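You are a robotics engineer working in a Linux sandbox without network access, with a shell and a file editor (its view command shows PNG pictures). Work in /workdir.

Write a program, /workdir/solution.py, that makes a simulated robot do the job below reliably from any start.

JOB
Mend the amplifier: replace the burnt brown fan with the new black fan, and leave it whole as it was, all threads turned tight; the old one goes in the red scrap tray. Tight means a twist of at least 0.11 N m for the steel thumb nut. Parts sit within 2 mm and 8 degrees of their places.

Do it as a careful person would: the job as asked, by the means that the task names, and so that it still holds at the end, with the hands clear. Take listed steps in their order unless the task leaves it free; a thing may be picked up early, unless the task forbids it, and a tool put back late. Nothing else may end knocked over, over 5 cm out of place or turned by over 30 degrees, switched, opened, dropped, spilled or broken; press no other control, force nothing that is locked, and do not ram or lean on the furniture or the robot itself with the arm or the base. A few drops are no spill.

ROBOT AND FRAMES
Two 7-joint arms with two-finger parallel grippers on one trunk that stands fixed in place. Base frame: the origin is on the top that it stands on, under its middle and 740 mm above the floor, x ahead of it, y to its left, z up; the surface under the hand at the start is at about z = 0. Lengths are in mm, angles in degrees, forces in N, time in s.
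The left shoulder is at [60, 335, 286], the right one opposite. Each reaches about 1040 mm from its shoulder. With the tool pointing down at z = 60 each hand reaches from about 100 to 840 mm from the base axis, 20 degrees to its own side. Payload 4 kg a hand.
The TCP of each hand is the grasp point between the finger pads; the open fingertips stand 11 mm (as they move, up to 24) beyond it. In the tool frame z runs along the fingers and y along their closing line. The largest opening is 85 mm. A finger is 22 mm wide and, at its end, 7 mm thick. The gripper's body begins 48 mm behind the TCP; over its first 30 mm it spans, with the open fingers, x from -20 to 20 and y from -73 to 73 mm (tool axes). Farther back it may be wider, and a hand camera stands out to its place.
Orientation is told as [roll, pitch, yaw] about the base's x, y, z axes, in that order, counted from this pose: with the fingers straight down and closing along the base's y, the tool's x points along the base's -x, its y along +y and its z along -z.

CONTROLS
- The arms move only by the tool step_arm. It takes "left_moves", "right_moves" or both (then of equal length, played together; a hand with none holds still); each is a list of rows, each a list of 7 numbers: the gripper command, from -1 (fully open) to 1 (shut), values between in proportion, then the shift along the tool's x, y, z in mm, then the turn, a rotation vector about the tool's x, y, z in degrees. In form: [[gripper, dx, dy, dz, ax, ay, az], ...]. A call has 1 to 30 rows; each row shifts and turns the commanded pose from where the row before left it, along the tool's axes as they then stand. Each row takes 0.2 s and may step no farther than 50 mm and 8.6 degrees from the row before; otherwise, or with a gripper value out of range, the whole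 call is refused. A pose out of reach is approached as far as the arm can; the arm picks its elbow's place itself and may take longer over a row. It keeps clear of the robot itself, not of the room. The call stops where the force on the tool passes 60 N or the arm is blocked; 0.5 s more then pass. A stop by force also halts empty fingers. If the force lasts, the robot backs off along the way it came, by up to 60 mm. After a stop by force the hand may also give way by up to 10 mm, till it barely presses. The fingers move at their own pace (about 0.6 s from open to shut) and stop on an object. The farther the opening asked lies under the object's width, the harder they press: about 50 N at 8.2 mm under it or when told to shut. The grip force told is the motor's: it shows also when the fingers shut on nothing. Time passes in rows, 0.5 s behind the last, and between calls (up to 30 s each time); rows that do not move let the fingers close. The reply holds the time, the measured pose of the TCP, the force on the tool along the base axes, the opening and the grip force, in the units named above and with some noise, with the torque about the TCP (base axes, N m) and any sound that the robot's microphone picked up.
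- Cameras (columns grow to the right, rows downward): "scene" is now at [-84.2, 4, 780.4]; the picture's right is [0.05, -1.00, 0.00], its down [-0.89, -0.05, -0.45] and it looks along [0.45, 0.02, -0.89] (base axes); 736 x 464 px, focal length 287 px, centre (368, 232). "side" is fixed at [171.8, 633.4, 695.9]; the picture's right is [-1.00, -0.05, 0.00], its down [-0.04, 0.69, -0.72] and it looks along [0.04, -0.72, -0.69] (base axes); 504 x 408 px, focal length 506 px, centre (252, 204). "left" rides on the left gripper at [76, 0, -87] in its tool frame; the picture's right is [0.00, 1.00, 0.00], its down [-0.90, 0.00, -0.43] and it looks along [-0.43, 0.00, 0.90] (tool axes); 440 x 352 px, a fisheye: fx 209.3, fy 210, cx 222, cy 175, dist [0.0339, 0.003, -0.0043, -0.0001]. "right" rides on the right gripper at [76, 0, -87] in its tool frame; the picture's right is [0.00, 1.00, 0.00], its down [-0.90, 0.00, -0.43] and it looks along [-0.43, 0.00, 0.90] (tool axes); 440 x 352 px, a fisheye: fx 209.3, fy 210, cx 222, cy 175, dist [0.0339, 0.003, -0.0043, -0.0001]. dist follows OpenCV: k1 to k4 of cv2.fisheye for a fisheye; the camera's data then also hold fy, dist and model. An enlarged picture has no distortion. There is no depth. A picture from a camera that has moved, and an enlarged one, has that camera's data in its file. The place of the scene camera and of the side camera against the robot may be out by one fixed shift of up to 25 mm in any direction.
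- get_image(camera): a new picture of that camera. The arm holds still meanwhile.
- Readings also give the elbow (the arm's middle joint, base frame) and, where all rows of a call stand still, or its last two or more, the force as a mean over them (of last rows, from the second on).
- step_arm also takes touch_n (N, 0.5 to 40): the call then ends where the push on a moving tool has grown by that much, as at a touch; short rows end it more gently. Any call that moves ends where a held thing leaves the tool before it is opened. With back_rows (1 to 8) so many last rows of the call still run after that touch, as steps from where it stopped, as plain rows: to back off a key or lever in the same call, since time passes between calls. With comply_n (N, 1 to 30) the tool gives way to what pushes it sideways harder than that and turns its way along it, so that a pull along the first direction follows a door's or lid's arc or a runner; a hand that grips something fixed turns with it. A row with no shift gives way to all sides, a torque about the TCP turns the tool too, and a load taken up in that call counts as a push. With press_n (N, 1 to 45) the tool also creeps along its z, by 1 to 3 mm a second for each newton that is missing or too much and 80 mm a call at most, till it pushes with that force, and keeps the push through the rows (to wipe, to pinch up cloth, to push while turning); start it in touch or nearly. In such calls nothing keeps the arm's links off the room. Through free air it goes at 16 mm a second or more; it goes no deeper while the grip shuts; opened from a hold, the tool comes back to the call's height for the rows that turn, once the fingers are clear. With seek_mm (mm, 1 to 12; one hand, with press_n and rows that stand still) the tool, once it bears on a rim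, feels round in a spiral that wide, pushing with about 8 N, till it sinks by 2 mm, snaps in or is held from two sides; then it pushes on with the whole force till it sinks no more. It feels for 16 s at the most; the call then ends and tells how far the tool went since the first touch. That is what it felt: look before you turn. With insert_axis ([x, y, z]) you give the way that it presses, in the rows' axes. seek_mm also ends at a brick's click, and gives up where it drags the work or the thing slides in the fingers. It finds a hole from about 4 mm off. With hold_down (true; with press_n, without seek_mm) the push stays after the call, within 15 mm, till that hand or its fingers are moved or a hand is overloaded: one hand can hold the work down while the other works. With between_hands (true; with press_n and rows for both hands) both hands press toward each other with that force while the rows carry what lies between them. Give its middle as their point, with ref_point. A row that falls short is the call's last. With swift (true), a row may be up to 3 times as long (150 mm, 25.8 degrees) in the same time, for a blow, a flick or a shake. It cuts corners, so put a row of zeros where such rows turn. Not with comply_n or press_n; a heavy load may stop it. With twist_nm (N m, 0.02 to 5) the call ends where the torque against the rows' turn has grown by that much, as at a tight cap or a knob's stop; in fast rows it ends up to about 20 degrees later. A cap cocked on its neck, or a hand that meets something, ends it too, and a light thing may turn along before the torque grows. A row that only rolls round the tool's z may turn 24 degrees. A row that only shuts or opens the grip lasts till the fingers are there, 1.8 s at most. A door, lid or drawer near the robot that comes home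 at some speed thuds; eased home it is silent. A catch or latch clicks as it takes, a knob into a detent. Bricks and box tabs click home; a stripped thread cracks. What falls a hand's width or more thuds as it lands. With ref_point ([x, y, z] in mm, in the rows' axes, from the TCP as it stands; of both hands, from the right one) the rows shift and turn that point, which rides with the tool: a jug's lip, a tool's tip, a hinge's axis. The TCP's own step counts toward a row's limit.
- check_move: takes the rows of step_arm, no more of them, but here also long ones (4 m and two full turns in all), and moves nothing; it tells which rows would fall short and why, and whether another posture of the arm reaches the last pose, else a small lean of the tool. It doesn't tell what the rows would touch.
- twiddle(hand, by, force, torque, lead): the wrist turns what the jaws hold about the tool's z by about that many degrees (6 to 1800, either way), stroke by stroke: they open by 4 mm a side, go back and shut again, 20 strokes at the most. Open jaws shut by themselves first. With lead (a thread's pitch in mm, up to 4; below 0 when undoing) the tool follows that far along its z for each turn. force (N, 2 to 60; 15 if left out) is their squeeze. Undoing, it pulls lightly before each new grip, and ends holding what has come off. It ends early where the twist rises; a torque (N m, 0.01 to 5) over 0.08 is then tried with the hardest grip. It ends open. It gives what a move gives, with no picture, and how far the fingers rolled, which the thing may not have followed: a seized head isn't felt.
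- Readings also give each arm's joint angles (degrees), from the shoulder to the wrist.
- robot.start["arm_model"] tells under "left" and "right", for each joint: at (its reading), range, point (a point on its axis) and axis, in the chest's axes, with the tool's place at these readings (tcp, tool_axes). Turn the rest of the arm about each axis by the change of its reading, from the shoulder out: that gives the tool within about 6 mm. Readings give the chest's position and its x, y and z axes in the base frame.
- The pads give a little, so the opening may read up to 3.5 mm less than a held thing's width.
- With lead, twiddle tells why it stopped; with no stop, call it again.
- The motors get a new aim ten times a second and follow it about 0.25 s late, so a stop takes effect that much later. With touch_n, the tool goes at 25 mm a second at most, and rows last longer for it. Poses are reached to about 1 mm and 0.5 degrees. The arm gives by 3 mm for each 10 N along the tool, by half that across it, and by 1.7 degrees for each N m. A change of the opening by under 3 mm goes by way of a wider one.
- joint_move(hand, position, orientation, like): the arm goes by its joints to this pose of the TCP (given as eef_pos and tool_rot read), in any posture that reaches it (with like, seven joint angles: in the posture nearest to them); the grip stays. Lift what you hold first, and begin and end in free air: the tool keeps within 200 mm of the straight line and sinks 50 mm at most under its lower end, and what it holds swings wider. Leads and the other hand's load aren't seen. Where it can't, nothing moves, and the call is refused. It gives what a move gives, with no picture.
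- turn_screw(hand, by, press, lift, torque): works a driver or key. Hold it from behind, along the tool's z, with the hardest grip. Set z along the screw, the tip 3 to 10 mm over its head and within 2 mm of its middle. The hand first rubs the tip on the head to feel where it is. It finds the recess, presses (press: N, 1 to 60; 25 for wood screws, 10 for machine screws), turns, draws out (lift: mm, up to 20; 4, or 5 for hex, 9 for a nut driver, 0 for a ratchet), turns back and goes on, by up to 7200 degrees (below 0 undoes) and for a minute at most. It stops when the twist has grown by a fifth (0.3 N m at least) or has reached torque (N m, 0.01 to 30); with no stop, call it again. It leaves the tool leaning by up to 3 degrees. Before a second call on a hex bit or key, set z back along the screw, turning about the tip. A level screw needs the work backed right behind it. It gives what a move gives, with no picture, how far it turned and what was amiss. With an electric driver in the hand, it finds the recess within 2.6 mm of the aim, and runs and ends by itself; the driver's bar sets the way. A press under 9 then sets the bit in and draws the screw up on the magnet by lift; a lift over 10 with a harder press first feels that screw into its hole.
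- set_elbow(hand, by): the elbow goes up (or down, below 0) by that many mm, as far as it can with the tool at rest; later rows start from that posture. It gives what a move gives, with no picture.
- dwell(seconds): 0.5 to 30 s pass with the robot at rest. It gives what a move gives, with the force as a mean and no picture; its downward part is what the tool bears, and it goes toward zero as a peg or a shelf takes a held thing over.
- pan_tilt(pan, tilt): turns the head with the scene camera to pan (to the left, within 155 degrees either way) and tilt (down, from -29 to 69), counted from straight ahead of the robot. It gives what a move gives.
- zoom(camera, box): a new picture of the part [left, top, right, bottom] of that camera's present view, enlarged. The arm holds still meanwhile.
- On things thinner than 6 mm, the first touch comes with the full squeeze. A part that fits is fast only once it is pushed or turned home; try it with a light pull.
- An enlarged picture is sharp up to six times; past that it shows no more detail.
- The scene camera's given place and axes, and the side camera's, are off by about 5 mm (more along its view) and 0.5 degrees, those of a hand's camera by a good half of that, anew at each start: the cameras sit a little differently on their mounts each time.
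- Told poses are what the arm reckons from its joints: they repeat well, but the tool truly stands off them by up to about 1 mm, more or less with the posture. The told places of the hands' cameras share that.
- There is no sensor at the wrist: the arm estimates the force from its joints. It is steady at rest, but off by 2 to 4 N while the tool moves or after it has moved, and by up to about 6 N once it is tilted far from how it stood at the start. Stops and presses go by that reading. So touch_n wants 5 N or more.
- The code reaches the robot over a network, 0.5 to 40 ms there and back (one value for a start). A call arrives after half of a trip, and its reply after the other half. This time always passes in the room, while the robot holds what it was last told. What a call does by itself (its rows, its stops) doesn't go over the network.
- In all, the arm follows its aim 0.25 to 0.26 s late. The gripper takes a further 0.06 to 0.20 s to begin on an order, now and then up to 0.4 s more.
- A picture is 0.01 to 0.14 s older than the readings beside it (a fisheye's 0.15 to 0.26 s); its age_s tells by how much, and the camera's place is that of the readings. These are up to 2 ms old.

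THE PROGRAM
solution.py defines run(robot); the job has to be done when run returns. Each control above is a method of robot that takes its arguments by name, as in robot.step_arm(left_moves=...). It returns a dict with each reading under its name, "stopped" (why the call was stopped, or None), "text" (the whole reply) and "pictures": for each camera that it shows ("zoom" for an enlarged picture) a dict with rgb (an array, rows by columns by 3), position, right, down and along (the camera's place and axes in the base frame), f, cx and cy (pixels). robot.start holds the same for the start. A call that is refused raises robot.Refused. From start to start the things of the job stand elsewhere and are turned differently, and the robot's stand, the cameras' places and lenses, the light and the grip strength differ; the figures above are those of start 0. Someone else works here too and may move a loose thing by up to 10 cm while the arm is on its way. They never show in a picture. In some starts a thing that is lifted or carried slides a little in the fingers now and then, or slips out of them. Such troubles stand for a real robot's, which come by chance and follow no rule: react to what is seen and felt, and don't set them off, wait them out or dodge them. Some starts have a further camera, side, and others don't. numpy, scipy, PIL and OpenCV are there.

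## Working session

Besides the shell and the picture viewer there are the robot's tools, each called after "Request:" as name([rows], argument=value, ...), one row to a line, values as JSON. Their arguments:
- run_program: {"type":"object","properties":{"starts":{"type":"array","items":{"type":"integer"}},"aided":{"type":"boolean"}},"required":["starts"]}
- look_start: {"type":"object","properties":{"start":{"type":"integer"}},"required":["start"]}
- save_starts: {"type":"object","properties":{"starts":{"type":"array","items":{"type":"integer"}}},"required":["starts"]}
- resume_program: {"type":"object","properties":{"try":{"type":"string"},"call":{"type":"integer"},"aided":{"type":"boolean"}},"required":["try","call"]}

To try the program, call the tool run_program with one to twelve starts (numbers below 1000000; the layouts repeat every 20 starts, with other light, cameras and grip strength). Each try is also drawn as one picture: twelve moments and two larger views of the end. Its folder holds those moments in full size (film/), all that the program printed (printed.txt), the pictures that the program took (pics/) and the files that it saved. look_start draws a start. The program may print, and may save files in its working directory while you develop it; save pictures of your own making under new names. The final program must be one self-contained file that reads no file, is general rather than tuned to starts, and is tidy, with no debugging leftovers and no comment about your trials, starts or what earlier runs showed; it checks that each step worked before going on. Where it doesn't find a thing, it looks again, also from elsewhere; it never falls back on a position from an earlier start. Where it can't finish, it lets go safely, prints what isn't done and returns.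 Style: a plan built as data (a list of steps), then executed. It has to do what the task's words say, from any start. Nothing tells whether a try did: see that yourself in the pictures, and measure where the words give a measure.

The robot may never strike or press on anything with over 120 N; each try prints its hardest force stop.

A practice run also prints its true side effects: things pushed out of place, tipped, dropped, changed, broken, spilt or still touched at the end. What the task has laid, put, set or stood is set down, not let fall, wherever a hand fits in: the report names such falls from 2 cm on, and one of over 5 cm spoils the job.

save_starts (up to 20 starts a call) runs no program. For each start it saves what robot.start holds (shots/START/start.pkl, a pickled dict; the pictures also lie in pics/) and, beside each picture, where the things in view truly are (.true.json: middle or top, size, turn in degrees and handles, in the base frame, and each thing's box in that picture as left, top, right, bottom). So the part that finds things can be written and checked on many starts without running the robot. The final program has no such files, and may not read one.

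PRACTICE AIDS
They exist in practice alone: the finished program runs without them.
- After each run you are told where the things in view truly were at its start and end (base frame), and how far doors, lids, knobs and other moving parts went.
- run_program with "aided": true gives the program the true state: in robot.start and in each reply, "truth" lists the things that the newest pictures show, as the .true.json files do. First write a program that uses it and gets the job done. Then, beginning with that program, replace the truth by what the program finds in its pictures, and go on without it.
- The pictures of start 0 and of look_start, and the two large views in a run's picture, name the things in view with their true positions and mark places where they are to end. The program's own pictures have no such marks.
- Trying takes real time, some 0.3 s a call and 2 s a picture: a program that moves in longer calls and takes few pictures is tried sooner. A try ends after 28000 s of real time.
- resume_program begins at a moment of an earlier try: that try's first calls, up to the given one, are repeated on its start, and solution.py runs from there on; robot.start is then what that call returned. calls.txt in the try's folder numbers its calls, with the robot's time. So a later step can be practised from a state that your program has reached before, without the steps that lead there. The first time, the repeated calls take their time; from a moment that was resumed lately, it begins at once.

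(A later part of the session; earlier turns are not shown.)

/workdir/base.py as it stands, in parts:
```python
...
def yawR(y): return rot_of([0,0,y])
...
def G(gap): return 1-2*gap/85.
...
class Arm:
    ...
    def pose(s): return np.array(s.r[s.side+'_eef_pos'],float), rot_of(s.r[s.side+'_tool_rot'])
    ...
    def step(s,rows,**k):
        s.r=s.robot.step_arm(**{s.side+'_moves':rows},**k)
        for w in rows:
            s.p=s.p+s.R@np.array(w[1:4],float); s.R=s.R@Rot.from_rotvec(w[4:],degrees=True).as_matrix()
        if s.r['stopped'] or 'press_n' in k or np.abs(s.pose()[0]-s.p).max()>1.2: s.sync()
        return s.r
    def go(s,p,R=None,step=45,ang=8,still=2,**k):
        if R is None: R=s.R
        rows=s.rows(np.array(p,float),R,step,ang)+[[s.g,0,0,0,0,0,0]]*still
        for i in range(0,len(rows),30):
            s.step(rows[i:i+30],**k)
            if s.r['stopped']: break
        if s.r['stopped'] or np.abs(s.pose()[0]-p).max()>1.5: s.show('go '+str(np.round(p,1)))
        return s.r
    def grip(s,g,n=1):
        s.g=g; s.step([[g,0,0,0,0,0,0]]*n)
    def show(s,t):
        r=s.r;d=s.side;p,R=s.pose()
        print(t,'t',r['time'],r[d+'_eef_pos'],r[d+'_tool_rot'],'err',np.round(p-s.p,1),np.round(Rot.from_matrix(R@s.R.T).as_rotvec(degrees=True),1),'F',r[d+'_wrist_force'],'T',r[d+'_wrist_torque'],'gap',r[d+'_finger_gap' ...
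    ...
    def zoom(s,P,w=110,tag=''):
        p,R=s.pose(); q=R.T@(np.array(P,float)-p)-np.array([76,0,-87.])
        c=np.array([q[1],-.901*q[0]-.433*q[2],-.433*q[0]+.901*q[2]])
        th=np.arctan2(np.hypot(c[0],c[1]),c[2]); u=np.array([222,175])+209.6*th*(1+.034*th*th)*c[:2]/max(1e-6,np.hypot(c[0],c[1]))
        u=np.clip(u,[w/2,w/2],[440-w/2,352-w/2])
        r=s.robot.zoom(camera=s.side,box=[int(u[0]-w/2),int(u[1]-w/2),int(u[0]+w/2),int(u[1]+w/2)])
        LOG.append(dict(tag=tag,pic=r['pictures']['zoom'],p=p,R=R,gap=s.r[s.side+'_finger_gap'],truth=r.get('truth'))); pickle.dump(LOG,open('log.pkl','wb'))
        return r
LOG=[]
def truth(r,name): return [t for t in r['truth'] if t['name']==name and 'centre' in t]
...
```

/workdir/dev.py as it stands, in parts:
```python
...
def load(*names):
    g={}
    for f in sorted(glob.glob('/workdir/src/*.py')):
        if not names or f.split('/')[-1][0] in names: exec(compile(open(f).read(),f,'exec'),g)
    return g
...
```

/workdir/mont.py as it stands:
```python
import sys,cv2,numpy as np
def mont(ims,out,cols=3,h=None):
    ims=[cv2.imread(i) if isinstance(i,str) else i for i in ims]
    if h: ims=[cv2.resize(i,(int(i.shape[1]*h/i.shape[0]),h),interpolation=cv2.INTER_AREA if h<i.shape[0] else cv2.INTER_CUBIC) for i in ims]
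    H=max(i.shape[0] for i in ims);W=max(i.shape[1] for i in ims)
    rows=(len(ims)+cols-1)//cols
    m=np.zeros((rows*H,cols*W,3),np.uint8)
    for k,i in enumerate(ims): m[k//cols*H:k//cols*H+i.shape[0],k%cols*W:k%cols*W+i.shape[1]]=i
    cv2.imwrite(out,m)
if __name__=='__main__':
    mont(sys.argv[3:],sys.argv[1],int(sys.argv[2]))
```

View /workdir/v/a.png

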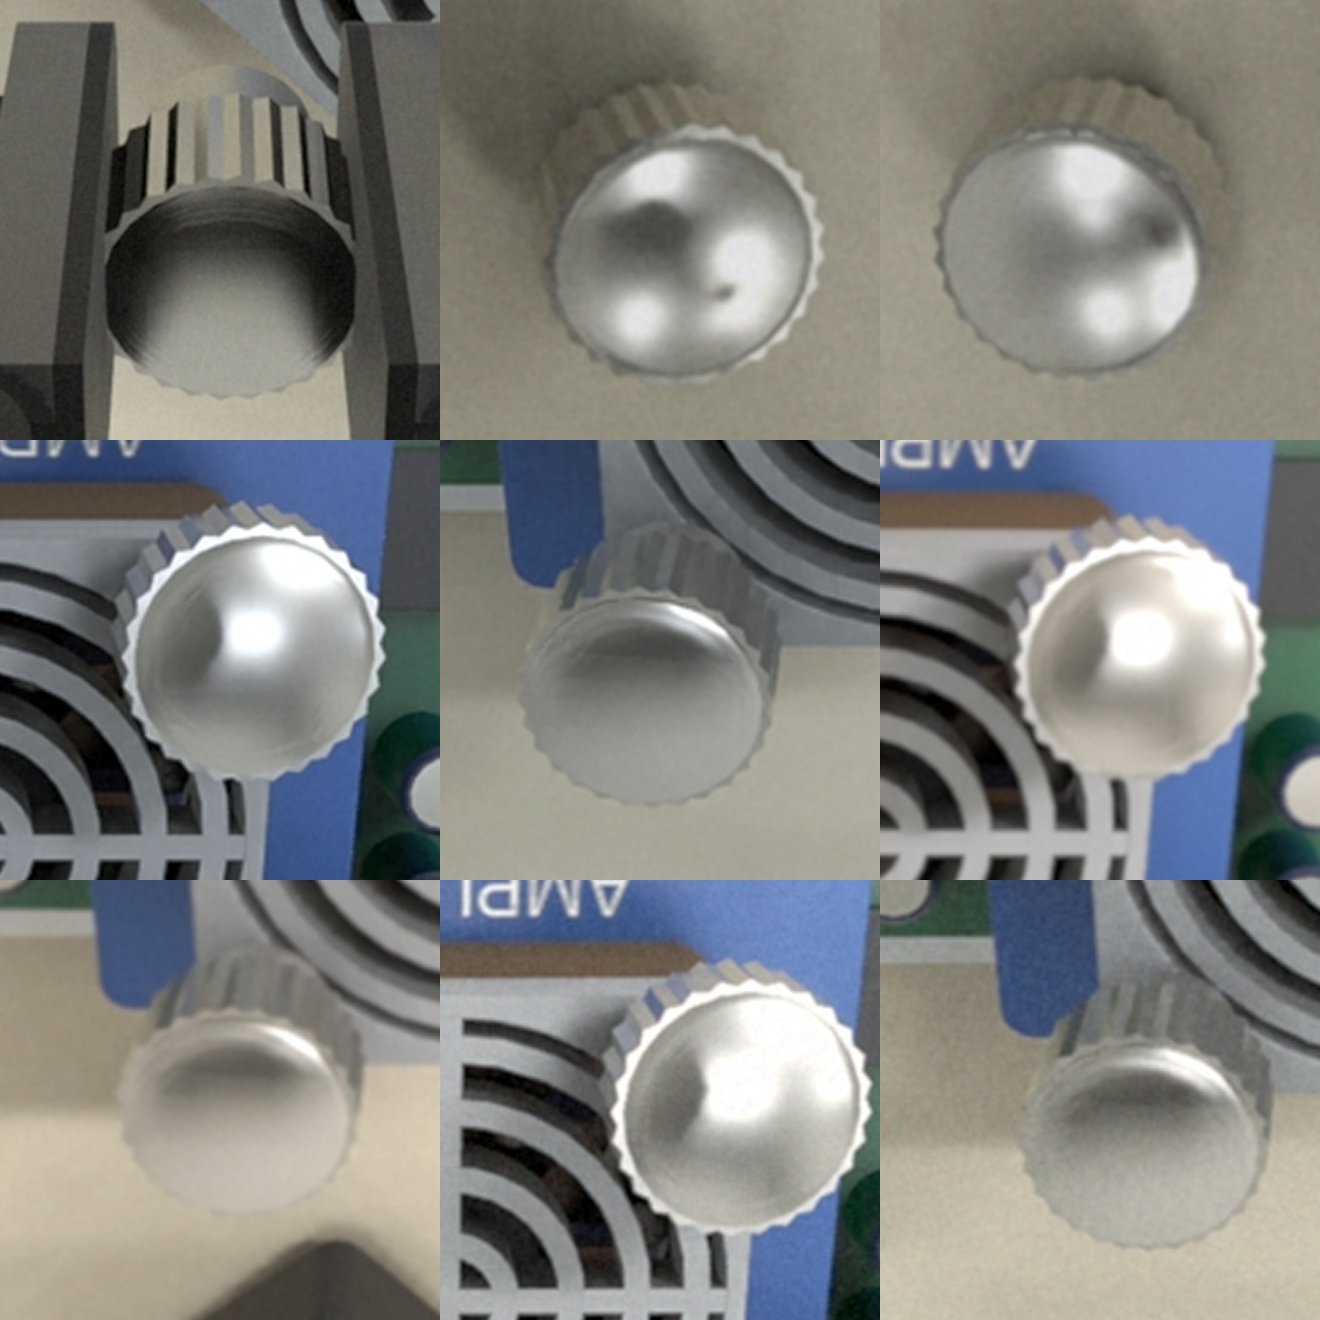

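```bash
cd /workdir; cat > e9.py <<'E'
def sz(robot,P,w,tag,A):
    c=robot.start['pictures']['side']; q=np.array(P,float)-c['position']
    u=np.array([c['cx'],c['cy']])+c['f']*np.array([q@c['right'],q@c['down']])/(q@c['along'])
    r=robot.zoom(camera='side',box=[int(u[0]-w/2),int(u[1]-w/2),int(u[0]+w/2),int(u[1]+w/2)])
    p,R=A.pose(); LOG.append(dict(tag=tag,pic=r['pictures']['zoom'],p=p,R=R,gap=A.r[A.side+'_finger_gap'])); pickle.dump(LOG,open('log.pkl','wb'))
def run(robot):
    L=Arm(robot,'left'); A=Arm(robot,'right'); r=robot.start
    f=truth(r,'new black fan')[0]
    L.go([450,520,320]); L.show('park')
    tilt=Rot.from_euler('x',44,degrees=True).as_matrix()
    P=np.array([250,100,200.])
    A.go([300,0,250],yawR(-45)); A.show('a')
    A.go(P,tilt@yawR(0)); A.show('b'); c=P-A.R[:,2]*55
    sz(robot,c,190,'side',A)
    A.go(P,tilt@yawR(-90)); A.show('c')
    for g in (85,62,26):
        A.grip(G(g),2); sz(robot,c,190,'front',A)
    A.grip(G(66))
    y=(f['yaw']+45)%90-45-90
    A.go([*f['centre'][:2],130],yawR(y)); A.show('d')
    A.go([*f['centre'][:2],34],step=20); A.grip(1,2); A.zoom(A.p-[0,0,10],150,'held'); A.go([*f['centre'][:2],150]); A.show('e'); A.zoom(A.p-[0,0,10],150,'held')
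    A.go([300,150,300],yawR(-90)); A.show('f')
    A.go([300,150,330],Rot.from_euler('x',100,degrees=True).as_matrix()@yawR(-90)); A.show('g')
    sz(robot,A.p+A.R[:,2]*20,80,'under',A)
    A.go([300,150,300],yawR(-90))
    A.go([*f['centre'][:2],130],yawR(y)); A.go([*f['centre'][:2],40],step=20); A.go([*f['centre'][:2],30],step=2,touch_n=6); A.grip(G(66)); A.go([*f['centre'][:2],130])
    print(A.robot.check_move(right_moves=[[1,0,0,0,0,0,0]]).keys())
    for rows in ([[A.g,10,0,0,0,0,20]],[[A.g,0,0,10,0,0,20]],[[A.g,0,0,0,1,0,20]]):
        try: A.step(rows); print('ok',rows)
        except robot.Refused as e: print('refused',rows,e)
E
cat base.py e9.py > solution.py
```

```text
(no output)
```

Request:
run_program(starts=[2], aided=true)

```text
start 2: the program ran to its end; ended at 42 s after 31 calls; force stops 0; side effects: none; picture: runs/011_start2/film.png
truly, at the start (base frame, mm): new black fan middle [426.0, 116.0, 17.0], turned -167.0 degrees; grey fan guard middle [329.0, -80.0, 69.0], turned -90.0 degrees; steel thumb nut middle [309.0, -60.0, 82.0], turned -90.0 degrees; steel thumb nut middle [349.0, -100.0, 82.0], turned -90.0 degrees; burnt brown fan middle [329.0, -80.0, 55.0], turned -90.0 degrees; red scrap tray top [319.0, -295.0, 14.0], turned -90.0 degrees; red scrap tray middle [319.0, -294.0, 21.0], turned -90.0 degrees; amplifier heat sink middle [329.0, -80.0, 43.0], turned -90.0 degrees; beige work board middle [355.0, -39.0, 6.0], turned -94.0 degrees; folded teal t-shirt middle [330.0, -553.0, 29.0], turned -179.0 degrees
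truly, at the end (base frame, mm): new black fan middle [426.0, 123.0, 32.0], turned -163.0 degrees; grey fan guard middle [329.0, -80.0, 69.0], turned -90.0 degrees; steel thumb nut middle [309.0, -60.0, 82.0], turned -90.0 degrees; steel thumb nut middle [349.0, -100.0, 82.0], turned -90.0 degrees; burnt brown fan middle [329.0, -80.0, 55.0], turned -90.0 degrees; red scrap tray top [319.0, -295.0, 14.0], turned -90.0 degrees; beige work board middle [355.0, -39.0, 6.0], turned -94.0 degrees; amplifier heat sink middle [329.0, -80.0, 43.0], turned -90.0 degrees; red trackball ball middle [612.0, 272.0, 24.0], turned 14.0 degrees; small white dish middle [612.0, 272.0, 10.0], turned 14.0 degrees; teal t-shirt middle [329.0, 418.0, 44.0], its own corners (two of the hem, then the upper outer ends) [[235.0, 410.0, 3.0], [339.0, 436.0, 2.0], [248.0, 292.0, 12.0], [260.0, 477.0, 1.0]], the middle of its top edge [438.0, 386.0, 4.0], 12% lying open; red scrap tray middle [319.0, -294.0, 21.0], turned -90.0 degrees
park t 3.7 [450.1, 520.3, 318.9] [0.0, 0.0, 0.0] err [ 0.1  0.3 -1.1] [0. 0. 0.] F [2.2, -0.9, -0.6] T [0.07, 0.29, 0.02] gap 85.1 0.1 j7 175.3 
go [300   0 250] t 6.9 [308.3, -27.9, 262.3] [0.1, -0.1, -40.1] err [0. 0. 0.] [0. 0. 0.] F [-0.2, -0.1, 0.3] T [-0.09, 0.01, 0.02] gap 85.1 0.1 j7 51.0 
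a t 6.9 [308.3, -27.9, 262.3] [0.1, -0.1, -40.1] err [0. 0. 0.] [0. 0. 0.] F [-0.2, -0.1, 0.3] T [-0.09, 0.01, 0.02] gap 85.1 0.1 j7 51.0 
b t 9.8 [250.1, 100.2, 200.2] [44.0, 0.1, -0.2] err [0.1 0.2 0.2] [ 0.   0.1 -0.2] F [0.8, 0.1, 0.1] T [-0.04, 0.18, 0.24] gap 85.1 0.1 j7 29.0 
c t 13.2 [250.6, 99.7, 199.8] [0.1, 44.2, -90.0] err [ 0.6 -0.3 -0.2] [ 0.2 -0.1 -0.1] F [1.2, 2.1, 2.4] T [-0.42, 0.16, 0.19] gap 85.1 0.0 j7 -55.9 
go [426. 116. 130.] t 19.1 [300.6, 104.7, 181.4] [1.2, 32.1, -86.1] err [0. 0. 0.] [0. 0. 0.] F [1.0, -0.4, 0.5] T [0.01, 0.21, 0.08] gap 66.0 0.1 j7 -21.9 
d t 19.1 [300.6, 104.7, 181.4] [1.2, 32.1, -86.1] err [0. 0. 0.] [0. 0. 0.] F [1.0, -0.4, 0.5] T [0.01, 0.21, 0.08] gap 66.0 0.1 j7 -21.9 
e t 25.1 [426.2, 115.7, 149.8] [1.3, 32.2, -86.1] err [ 0.2 -0.3 -0.2] [ 0.1 -0.1 -0.1] F [0.1, 2.0, -1.1] T [-0.22, 0.03, 0.0] gap 20.0 39.4 j7 -1.0 
go [300 150 300] t 25.8 [418.5, 117.2, 161.1] [0.9, 30.2, -86.8] err [0. 0. 0.] [0. 0. 0.] F [0.8, -0.5, -0.6] T [0.02, 0.18, 0.18] gap 20.0 39.5 j7 -2.1 
f t 25.8 [418.5, 117.2, 161.1] [0.9, 30.2, -86.8] err [0. 0. 0.] [0. 0. 0.] F [0.8, -0.5, -0.6] T [0.02, 0.18, 0.18] gap 20.0 39.5 j7 -2.1 
g t 28.7 [299.2, 151.0, 329.2] [179.2, 80.0, 89.3] err [-0.8  1.  -0.8] [-0.  -0.1  0.1] F [0.5, 3.8, -0.4] T [0.19, 0.17, 0.16] gap 20.0 39.9 j7 -47.4 
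go [300 150 300] t 31.6 [299.3, 151.3, 309.9] [0.3, 36.5, -89.9] err [0. 0. 0.] [0. 0. 0.] F [-0.8, 1.1, 0.8] T [-0.31, 0.11, -0.01] gap 20.0 39.4 j7 -10.0 
go [426. 116. 130.] t 32.8 [301.9, 149.8, 307.1] [0.4, 35.9, -89.6] err [0. 0. 0.] [0. 0. 0.] F [0.6, 1.7, -0.9] T [-0.28, 0.2, 0.1] gap 20.0 39.7 j7 -1.6 
go [426. 116.  30.] t 38.4 [426.4, 115.2, 35.4] [0.4, 35.9, -89.6] err [0. 0. 0.] [0. 0. 0.] F [0.6, -0.3, 2.7] T [-0.16, 0.08, 0.15] gap 20.0 39.9 j7 -12.5 stopped in row 5 (right hand): the force on the to
dict_keys(['stopped', 'text', 'every row is in reach', 'truth', 'pictures'])
refused [[-0.5529411764705883, 10, 0, 0, 0, 0, 20]] row 1 steps farther than a row can; nothing moved
refused [[-0.5529411764705883, 0, 0, 10, 0, 0, 20]] row 1 steps farther than a row can; nothing moved
ok [[-0.5529411764705883, 0, 0, 0, 1, 0, 20]]
```

```bash
cd /workdir; cut -c1-330 runs/011_start2/calls.txt | head -40; cat > t2.py <<'E'
from dev import *
L=pickle.load(open('runs/011_start2/log.pkl','rb'))
ims=[(255*(l['pic']['rgb'][:,:,::-1]/255)**.7).astype(np.uint8) for l in L]
mont(ims,'v/a.png',4,h=440)
for l in L: print(l['tag'],l['pic']['rgb'].shape,l['pic']['f'])
E
python3 t2.py
```

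```text
1 3.7 s step_arm
2 6.9 s step_arm
3 9.8 s step_arm
4 9.9 s zoom
5 13.2 s step_arm
6 14.1 s step_arm
7 14.2 s zoom
8 15.3 s step_arm
9 15.3 s zoom
10 16.6 s step_arm
11 16.7 s zoom
12 17.8 s step_arm
13 19.1 s step_arm
14 22.0 s step_arm
15 23.5 s step_arm
16 23.6 s zoom
17 25.1 s step_arm
18 25.1 s zoom
19 25.8 s step_arm
20 28.7 s step_arm
21 28.8 s zoom
22 31.6 s step_arm
23 32.8 s step_arm
24 36.7 s step_arm
25 38.4 s step_arm
26 39.5 s step_arm
27 41.0 s step_arm
28 41.0 s check_move
29 41.9 s step_arm
side (408, 504, 3) 1036.5
front (408, 504, 3) 1036.5
front (408, 504, 3) 1036.5
front (408, 504, 3) 1036.5
held (440, 440, 3) 520.3
held (440, 440, 3) 520.3
under (408, 504, 3) 2461.8
```

View /workdir/v/a.png

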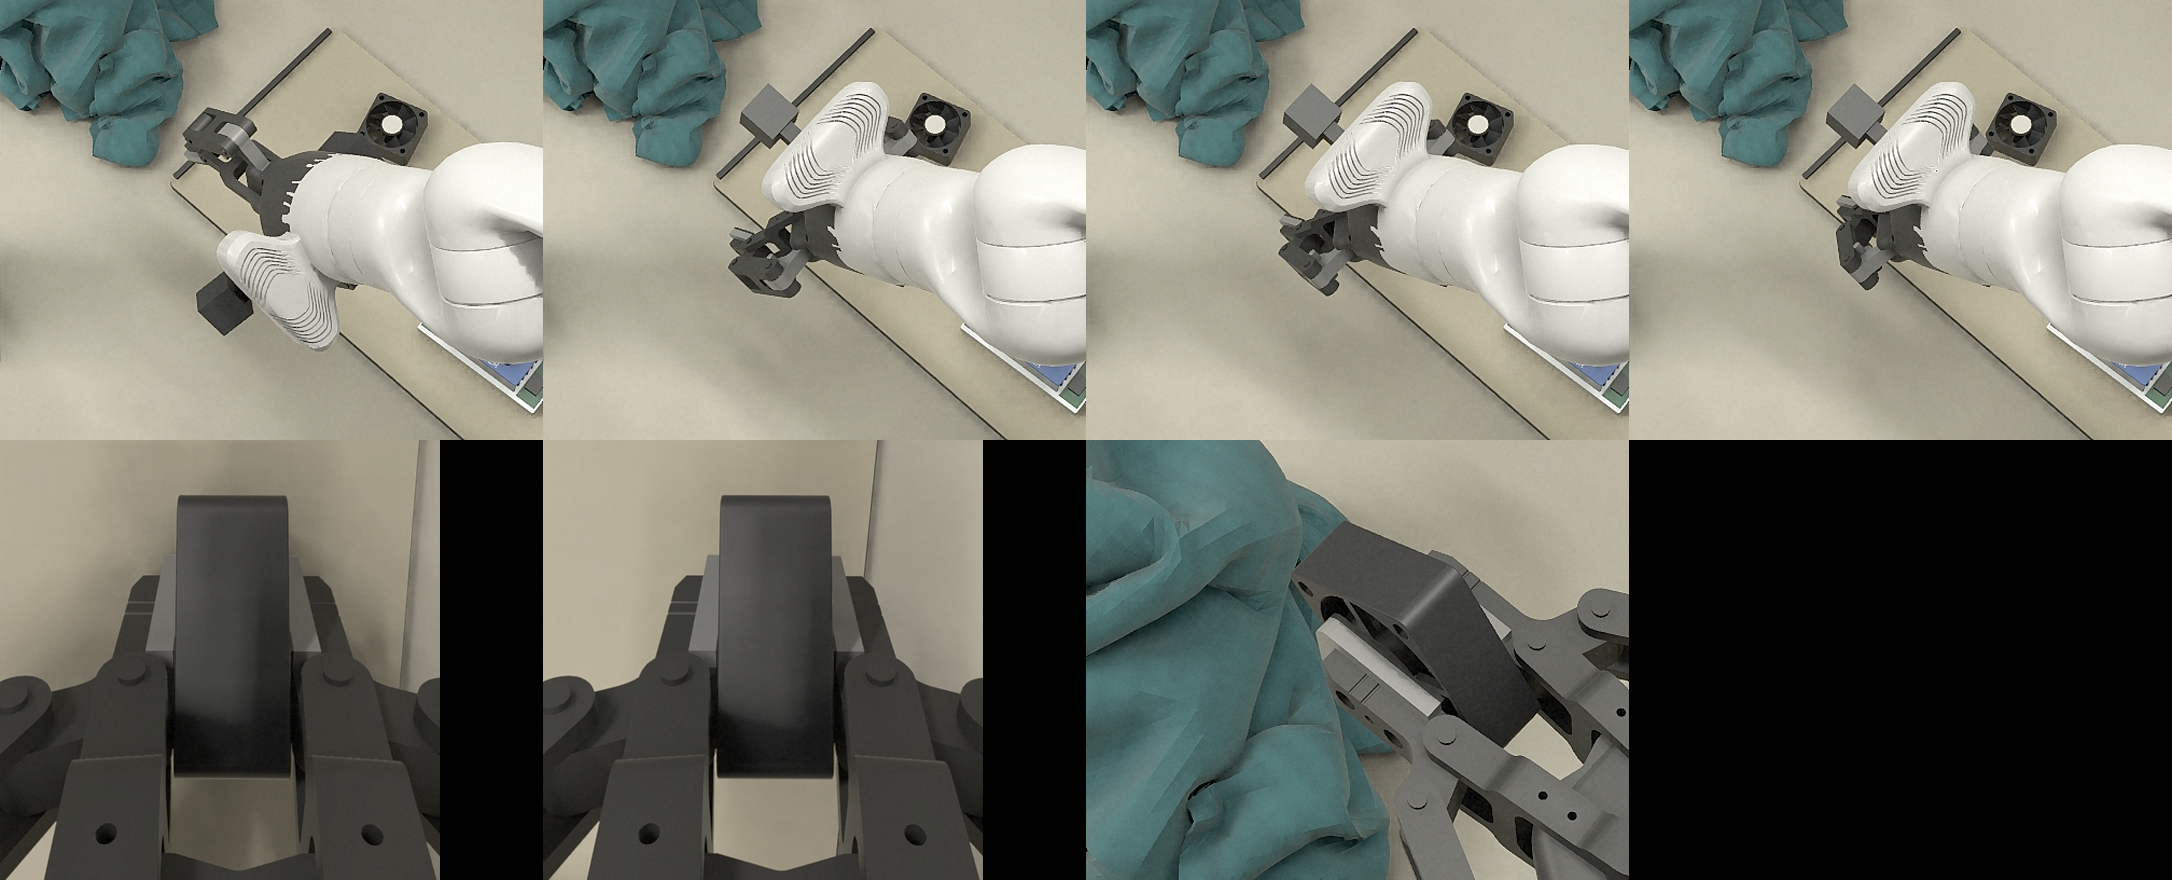

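View /workdir/runs/011_start2/film.png

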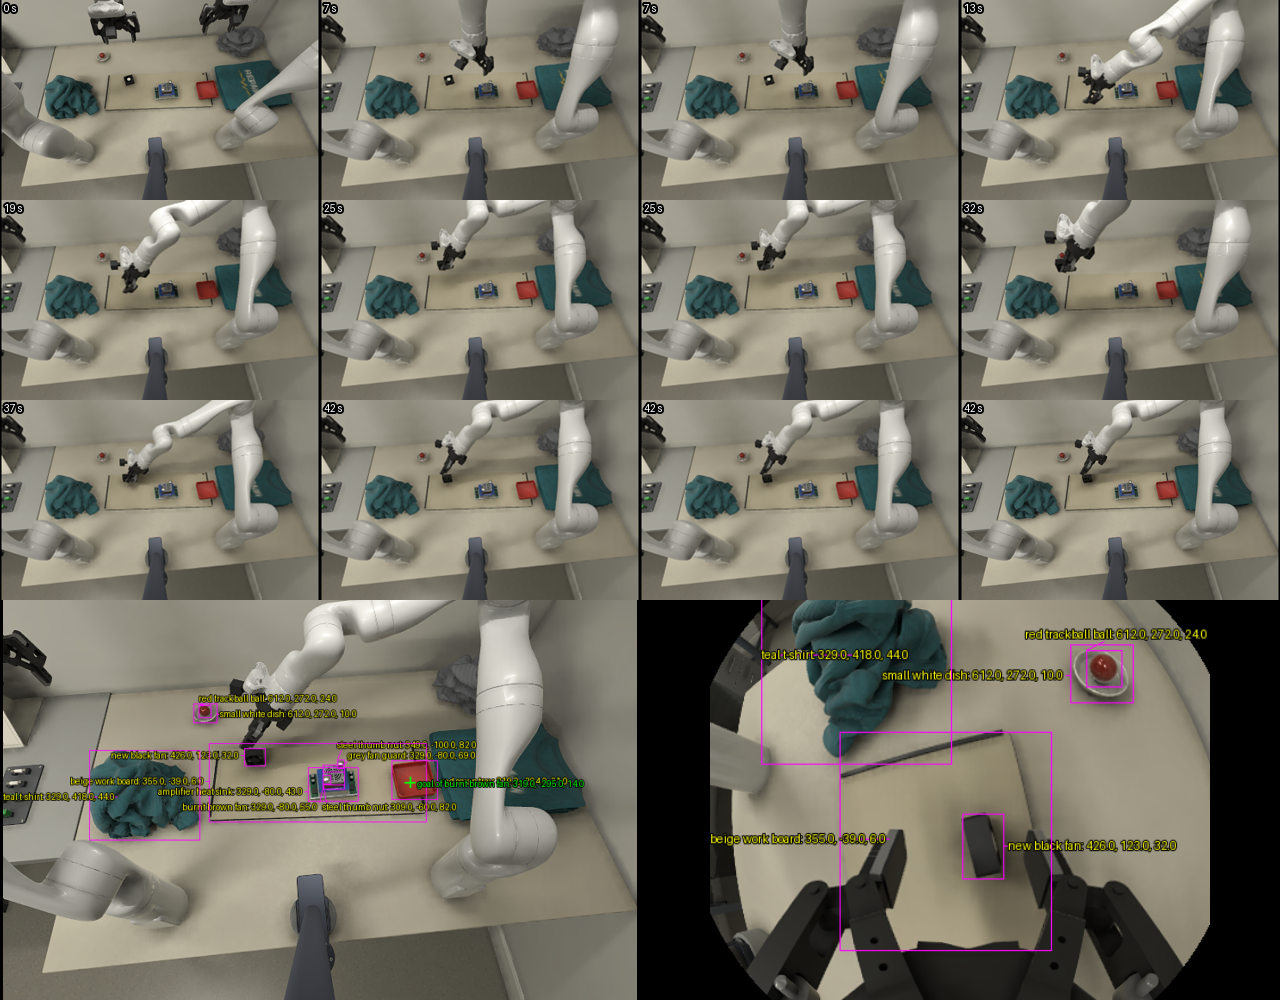

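```bash
cd /workdir; cat > e9.py <<'E'
def tx(A):
    r=A.r; print('   ',r['right_joint angles'],r['right_elbow'],[l for l in r['text'].split('\n') if not l.startswith(('right_','chest','head','left_','time'))],[k for k in r if not k.startswith(('right_','chest','head','left_','time'))])
def run(robot):
    L=Arm(robot,'left'); A=Arm(robot,'right'); r=robot.start
    tx(A)
    L.go([450,520,320])
    tilt=Rot.from_euler('x',44,degrees=True).as_matrix()
    P=np.array([250,100,200.])
    A.go([300,0,250],yawR(-45)); tx(A)
    A.go(P,tilt@yawR(0)); tx(A)
    A.go(P,tilt@yawR(-90)); tx(A)
    A.go([426,116,130],yawR(-77)); tx(A)
    A.go([426,116,130],yawR(-77)); tx(A)
    A.go([426,116,130],yawR(-77)); tx(A)
    for p,y in (([329,-80,130],-77),([329,-80,130],-200),([319,-294,130],-200),([204,251,130],-120),([388,243,130],-120),([329,120,130],-120),([222,6,130],-120),([329,-80,130],-120)):
        A.go(p,yawR(y)); A.show(''); tx(A)
E
cat base.py e9.py > solution.py
```

```text
(no output)
```

Request:
run_program(starts=[2], aided=true)

```text
start 2: the program ran to its end; ended at 31 s after 15 calls; force stops 0; side effects: none; picture: runs/012_start2/film.png
truly, at the start (base frame, mm): new black fan middle [426.0, 116.0, 17.0], turned -167.0 degrees; grey fan guard middle [329.0, -80.0, 69.0], turned -90.0 degrees; steel thumb nut middle [309.0, -60.0, 82.0], turned -90.0 degrees; steel thumb nut middle [349.0, -100.0, 82.0], turned -90.0 degrees; burnt brown fan middle [329.0, -80.0, 55.0], turned -90.0 degrees; red scrap tray top [319.0, -295.0, 14.0], turned -90.0 degrees; red scrap tray middle [319.0, -294.0, 21.0], turned -90.0 degrees; amplifier heat sink middle [329.0, -80.0, 43.0], turned -90.0 degrees; beige work board middle [355.0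, -39.0, 6.0], turned -94.0 degrees; folded teal t-shirt middle [330.0, -553.0, 29.0], turned -179.0 degrees
truly, at the end (base frame, mm): new black fan middle [426.0, 116.0, 17.0], turned -167.0 degrees; grey fan guard middle [329.0, -80.0, 69.0], turned -90.0 degrees; steel thumb nut middle [309.0, -60.0, 82.0], turned -90.0 degrees; steel thumb nut middle [349.0, -100.0, 82.0], turned -90.0 degrees; burnt brown fan middle [329.0, -80.0, 55.0], turned -90.0 degrees; red scrap tray top [319.0, -295.0, 14.0], turned -90.0 degrees; amplifier heat sink middle [329.0, -80.0, 43.0], turned -90.0 degrees; beige work board middle [355.0, -39.0, 6.0], turned -94.0 degrees; red scrap tray middle [319.0, -294.0, 21.0], turned -90.0 degrees; teal t-shirt middle [329.0, 418.0, 44.0], its own corners (two of the hem, then the upper outer ends) [[235.0, 410.0, 3.0], [339.0, 436.0, 2.0], [248.0, 292.0, 12.0], [260.0, 477.0, 1.0]], the middle of its top edge [438.0, 386.0, 4.0], 12% lying open; red trackball ball middle [612.0, 272.0, 24.0], turned 14.0 degrees; small white dish middle [612.0, 272.0, 10.0], turned 14.0 degrees
 -0.26, 0.08] gap 85.1 0.0 j7 -97.7 
 t 27.1 [274.5, -72.4, 131.3] [0.1, 0.0, -168.0] err [0. 0. 0.] [0. 0. 0.] F [-2.1, -0.8, 0.6] T [0.0, -0.26, 0.08] gap 85.1 0.0 j7 -97.7 
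    [175.4, -49.5, 94.4, 123.4, 56.1, 66.1, -97.7] [376.1, -343.1, 564.1] ['right hand out of reach, approached as far as the arm can: row 1 (row 1: joint 1 at its end (1 is at the shoulder); short by 40.0 mm and 6.0 degrees)', "right joints allow a turn about the tool's z of: [80.0, -270.0]"] ['stopped', 'text', 'right hand out of reach, approached as far as the arm can', "right joints allow a turn about the tool's z of", 'truth', 'pictures']
go [329 120 130] t 27.8 [275.7, -71.6, 131.3] [0.0, 0.0, -167.5] err [0. 0. 0.] [0. 0. 0.] F [-0.4, -0.8, 0.6] T [-0.04, -0.05, 0.06] gap 85.1 0.0 j7 -97.1 
 t 27.8 [275.7, -71.6, 131.3] [0.0, 0.0, -167.5] err [0. 0. 0.] [0. 0. 0.] F [-0.4, -0.8, 0.6] T [-0.04, -0.05, 0.06] gap 85.1 0.0 j7 -97.1 
    [175.5, -49.7, 94.4, 123.1, 56.2, 66.3, -97.1] [377.1, -343.0, 563.0] ['right hand out of reach, approached as far as the arm can: row 1 (row 1: joint 1 at its end (1 is at the shoulder); short by 27.0 mm and 7.0 degrees)', "right joints allow a turn about the tool's z of: [80.0, -270.0]"] ['stopped', 'text', 'right hand out of reach, approached as far as the arm can', "right joints allow a turn about the tool's z of", 'truth', 'pictures']
go [222   6 130] t 28.5 [275.8, -70.8, 131.4] [-0.4, 0.2, -167.5] err [0. 0. 0.] [0. 0. 0.] F [-1.1, -0.6, 1.6] T [0.0, -0.15, 0.06] gap 85.1 0.0 j7 -97.3 
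 t 28.5 [275.8, -70.8, 131.4] [-0.4, 0.2, -167.5] err [0. 0. 0.] [0. 0. 0.] F [-1.1, -0.6, 1.6] T [0.0, -0.15, 0.06] gap 85.1 0.0 j7 -97.3 
    [175.1, -49.7, 94.2, 123.4, 56.5, 65.8, -97.3] [377.0, -345.3, 563.1] ['right hand out of reach, approached as far as the arm can: row 1 (row 1: joint 1 at its end (1 is at the shoulder); short by 15.0 mm and 8.0 degrees)', "right joints allow a turn about the tool's z of: [80.0, -270.0]"] ['stopped', 'text', 'right hand out of reach, approached as far as the arm can', "right joints allow a turn about the tool's z of", 'truth', 'pictures']
 t 30.6 [328.1, -79.8, 130.9] [-0.1, 0.0, -119.6] err [-0.9  0.2  0.9] [0.  0.1 0.4] F [-0.8, 1.1, -0.2] T [-0.24, -0.09, 0.09] gap 85.1 0.0 j7 -46.7 
    [171.1, -61.2, 87.3, 117.9, 62.9, 79.0, -46.7] [423.0, -375.1, 493.9] ["right joints allow a turn about the tool's z of: [150.0, -230.0]"] ['stopped', 'text', "right joints allow a turn about the tool's z of", 'truth', 'pictures']
```

```bash
cd /workdir; sed -e "s/\['stopped'.*//" -e 's/out of reach, approached as far as the arm can/OOR/' -e 's/ err .*gap/ gap/' runs/012_start2/printed.txt | cut -c1-300; python3 - <<'E'
import pickle,numpy as np
for s in range(20):
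    d=pickle.load(open(f'/workdir/shots/{s}/start.pkl','rb')); print(s,d['left_joint angles'],d['right_joint angles'])
E
```

```text
    [120.1, -28.7, 74.4, 96.4, 27.6, 91.7, 133.2] [167.0, -495.1, 658.1] [] 
go [300   0 250] t 7.0 [308.2, -27.6, 262.4] [0.1, 0.0, -40.0] gap 85.1 0.1 j7 51.0 
    [175.4, -36.8, 93.6, 100.7, 37.6, 79.2, 51.0] [307.1, -337.9, 625.9] ['right hand OOR: row 7 (row 7: joint 1 at its end (1 is at the shoulder); short by 32.0 mm and 5.0 degrees)', "right joints allow a turn about the tool's z of: [230.0, -130.0]"] 
    [171.5, -41.5, 99.9, 133.0, 103.5, 16.4, 28.6] [333.0, -357.8, 605.1] ["right joints allow a turn about the tool's z of: [210.0, -190.0]"] 
    [171.1, -52.8, 89.5, 133.2, 99.8, 31.4, -55.7] [389.0, -370.1, 545.0] ["right joints allow a turn about the tool's z of: [120.0, -280.0]"] 
go [426 116 130] t 14.5 [300.6, 103.9, 181.5] [1.3, 31.9, -86.0] gap 85.1 0.1 j7 -21.9 
    [175.4, -55.8, 91.4, 118.0, 72.5, 43.6, -21.9] [404.0, -345.9, 527.9] ['right hand OOR: row 2 (row 2: joint 1 at its end (1 is at the shoulder); short by 10.0 mm and 3.0 degrees)', "right joints allow a turn about the tool's z of: [160.0, -200.0]"] 
go [426 116 130] t 15.2 [302.5, 103.8, 181.4] [1.4, 31.9, -86.0] gap 85.1 0.0 j7 -21.7 
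    [175.2, -55.9, 91.4, 117.9, 72.5, 43.6, -21.7] [404.0, -347.1, 527.0] ['right hand OOR: row 1 (row 1: joint 1 at its end (1 is at the shoulder); short by 26.0 mm and 7.0 degrees)', "right joints allow a turn about the tool's z of: [160.0, -200.0]"] 
go [426 116 130] t 15.9 [304.5, 104.4, 181.4] [1.4, 31.9, -86.1] gap 85.1 0.1 j7 -21.2 
    [175.2, -56.1, 91.5, 117.6, 72.4, 43.8, -21.2] [405.1, -346.9, 526.0] ['right hand OOR: row 1 (row 1: joint 1 at its end (1 is at the shoulder); short by 25.0 mm and 7.0 degrees)', "right joints allow a turn about the tool's z of: [160.0, -190.0]"] 
 t 17.9 [328.4, -80.3, 131.2] [0.0, -0.2, -77.0] gap 85.1 0.0 j7 0.8 
    [171.0, -54.2, 94.0, 117.9, 58.8, 71.3, 0.8] [395.3, -370.9, 537.0] ["right joints allow a turn about the tool's z of: [190.0, -180.0]"] 
 t 22.0 [328.8, -80.8, 131.1] [0.2, 0.1, 159.8] gap 85.1 0.1 j7 -105.9 
    [175.3, -38.0, 113.7, 117.7, 44.1, 54.4, -105.9] [315.2, -336.8, 621.0] ["right joints allow a turn about the tool's z of: [70.0, -310.0]"] 
 t 23.9 [318.2, -294.7, 131.2] [0.2, 0.1, 159.9] gap 85.1 0.0 j7 -80.1 
    [125.6, -33.1, 97.7, 135.6, 45.6, 49.6, -80.1] [200.9, -504.9, 642.0] ["right joints allow a turn about the tool's z of: [150.0, -300.0]"] 
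go [204 251 130] t 26.3 [272.7, -73.9, 130.6] [0.1, 0.0, -168.0] gap 85.1 0.0 j7 -98.9 
 t 26.3 [272.7, -73.9, 130.6] [0.1, 0.0, -168.0] gap 85.1 0.0 j7 -98.9 
    [175.3, -50.4, 93.4, 123.9, 56.8, 66.9, -98.9] [379.9, -344.0, 559.1] ['right hand OOR: row 6 (row 6: joint 1 at its end (1 is at the shoulder); short by 32.0 mm and 5.0 degrees)', "right joints allow a turn about the tool's z of: [80.0, -270.0]"] 
go [388 243 130] t 27.1 [274.5, -72.4, 131.3] [0.1, 0.0, -168.0] gap 85.1 0.0 j7 -97.7 
 t 27.1 [274.5, -72.4, 131.3] [0.1, 0.0, -168.0] gap 85.1 0.0 j7 -97.7 
    [175.4, -49.5, 94.4, 123.4, 56.1, 66.1, -97.7] [376.1, -343.1, 564.1] ['right hand OOR: row 1 (row 1: joint 1 at its end (1 is at the shoulder); short by 40.0 mm and 6.0 degrees)', "right joints allow a turn about the tool's z of: [80.0, -270.0]"] 
go [329 120 130] t 27.8 [275.7, -71.6, 131.3] [0.0, 0.0, -167.5] gap 85.1 0.0 j7 -97.1 
 t 27.8 [275.7, -71.6, 131.3] [0.0, 0.0, -167.5] gap 85.1 0.0 j7 -97.1 
    [175.5, -49.7, 94.4, 123.1, 56.2, 66.3, -97.1] [377.1, -343.0, 563.0] ['right hand OOR: row 1 (row 1: joint 1 at its end (1 is at the shoulder); short by 27.0 mm and 7.0 degrees)', "right joints allow a turn about the tool's z of: [80.0, -270.0]"] 
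go [222   6 130] t 28.5 [275.8, -70.8, 131.4] [-0.4, 0.2, -167.5] gap 85.1 0.0 j7 -97.3 
 t 28.5 [275.8, -70.8, 131.4] [-0.4, 0.2, -167.5] gap 85.1 0.0 j7 -97.3 
    [175.1, -49.7, 94.2, 123.4, 56.5, 65.8, -97.3] [377.0, -345.3, 563.1] ['right hand OOR: row 1 (row 1: joint 1 at its end (1 is at the shoulder); short by 15.0 mm and 8.0 degrees)', "right joints allow a turn about the tool's z of: [80.0, -270.0]"] 
 t 30.6 [328.1, -79.8, 130.9] [-0.1, 0.0, -119.6] gap 85.1 0.0 j7 -46.7 
    [171.1, -61.2, 87.3, 117.9, 62.9, 79.0, -46.7] [423.0, -375.1, 493.9] ["right joints allow a turn about the tool's z of: [150.0, -230.0]"] 
0 [-3.1, 14.7, -35.4, 80.5, 8.5, 87.4, 148.3] [7.5, 22.5, -32.6, 83.9, 12.3, 76.9, 139.2]
1 [18.9, 2.0, -12.4, 91.0, 0.4, 87.0, 148.7] [3.7, 21.5, -34.9, 86.2, 12.6, 76.2, 140.2]
2 [23.3, 11.4, -18.6, 84.6, 3.6, 84.5, 138.1] [120.1, -28.7, 74.4, 96.4, 27.6, 91.7, 133.2]
3 [-7.6, 10.2, -30.0, 97.8, 5.4, 73.4, 156.4] [-21.5, 19.8, -58.9, 91.0, 17.2, 78.9, 140.7]
4 [-30.6, 24.6, -76.6, 86.3, 23.9, 87.7, 134.4] [1.1, 21.2, -39.4, 81.4, 13.4, 82.1, 139.7]
5 [132.5, -42.1, 74.1, 104.5, 40.3, 89.4, 116.3] [12.7, 24.0, -28.6, 81.3, 11.5, 77.5, 138.3]
6 [47.9, 25.1, 84.0, 92.5, -25.1, 85.0, -142.2] [26.6, 12.5, -15.9, 84.1, 3.4, 84.0, 137.4]
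7 [22.2, 1.1, -8.1, 91.3, 0.2, 87.7, 149.7] [-15.7, 16.2, -49.0, 88.6, 12.3, 80.7, 145.8]
8 [-51.7, 37.6, -90.0, 95.4, 37.7, 85.6, 138.3] [20.8, 9.7, -19.3, 86.4, 3.2, 84.5, 139.9]
9 [18.5, 22.1, -20.9, 72.6, 7.8, 86.6, 141.5] [-51.9, 39.9, -93.2, 95.5, 39.9, 87.7, 136.1]
10 [25.9, 12.2, -16.6, 83.2, 3.5, 85.1, 137.4] [-46.9, 37.5, -88.2, 91.6, 37.4, 87.6, 137.3]
11 [119.4, -34.2, 68.3, 99.0, 31.6, 94.4, 127.6] [45.1, 18.5, 0.3, 73.7, -0.1, 87.8, 135.2]
12 [-36.6, 19.3, -74.2, 88.8, 18.5, 86.0, 141.9] [-7.0, 19.8, -44.0, 89.2, 13.9, 76.8, 141.5]
13 [-4.9, 15.9, -37.7, 86.2, 9.8, 81.2, 146.7] [-32.7, 20.7, -74.4, 83.5, 19.9, 90.6, 139.7]
14 [-38.9, 29.1, -74.2, 84.2, 28.0, 87.4, 145.7] [-17.2, 32.2, -55.9, 81.7, 26.6, 80.0, 140.9]
15 [-14.4, 30.2, -49.7, 82.1, 23.1, 78.3, 143.8] [11.6, 6.8, -25.9, 84.9, 3.0, 88.9, 142.5]
16 [37.8, 24.1, 66.4, 87.6, -21.9, 82.6, -150.3] [37.4, 16.4, -6.7, 84.9, 1.9, 78.8, 135.8]
17 [27.6, -1.0, -0.8, 93.9, 0.0, 87.1, 151.6] [-10.6, 19.4, -45.7, 93.4, 14.4, 73.3, 142.3]
18 [-28.2, 24.1, -74.1, 84.8, 23.2, 88.3, 134.7] [4.3, 18.3, -31.9, 79.8, 9.5, 84.7, 144.7]
19 [130.0, -43.4, 85.2, 78.7, 44.3, 101.4, 144.3] [35.3, 16.8, -9.0, 88.0, 2.7, 75.4, 135.3]
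```

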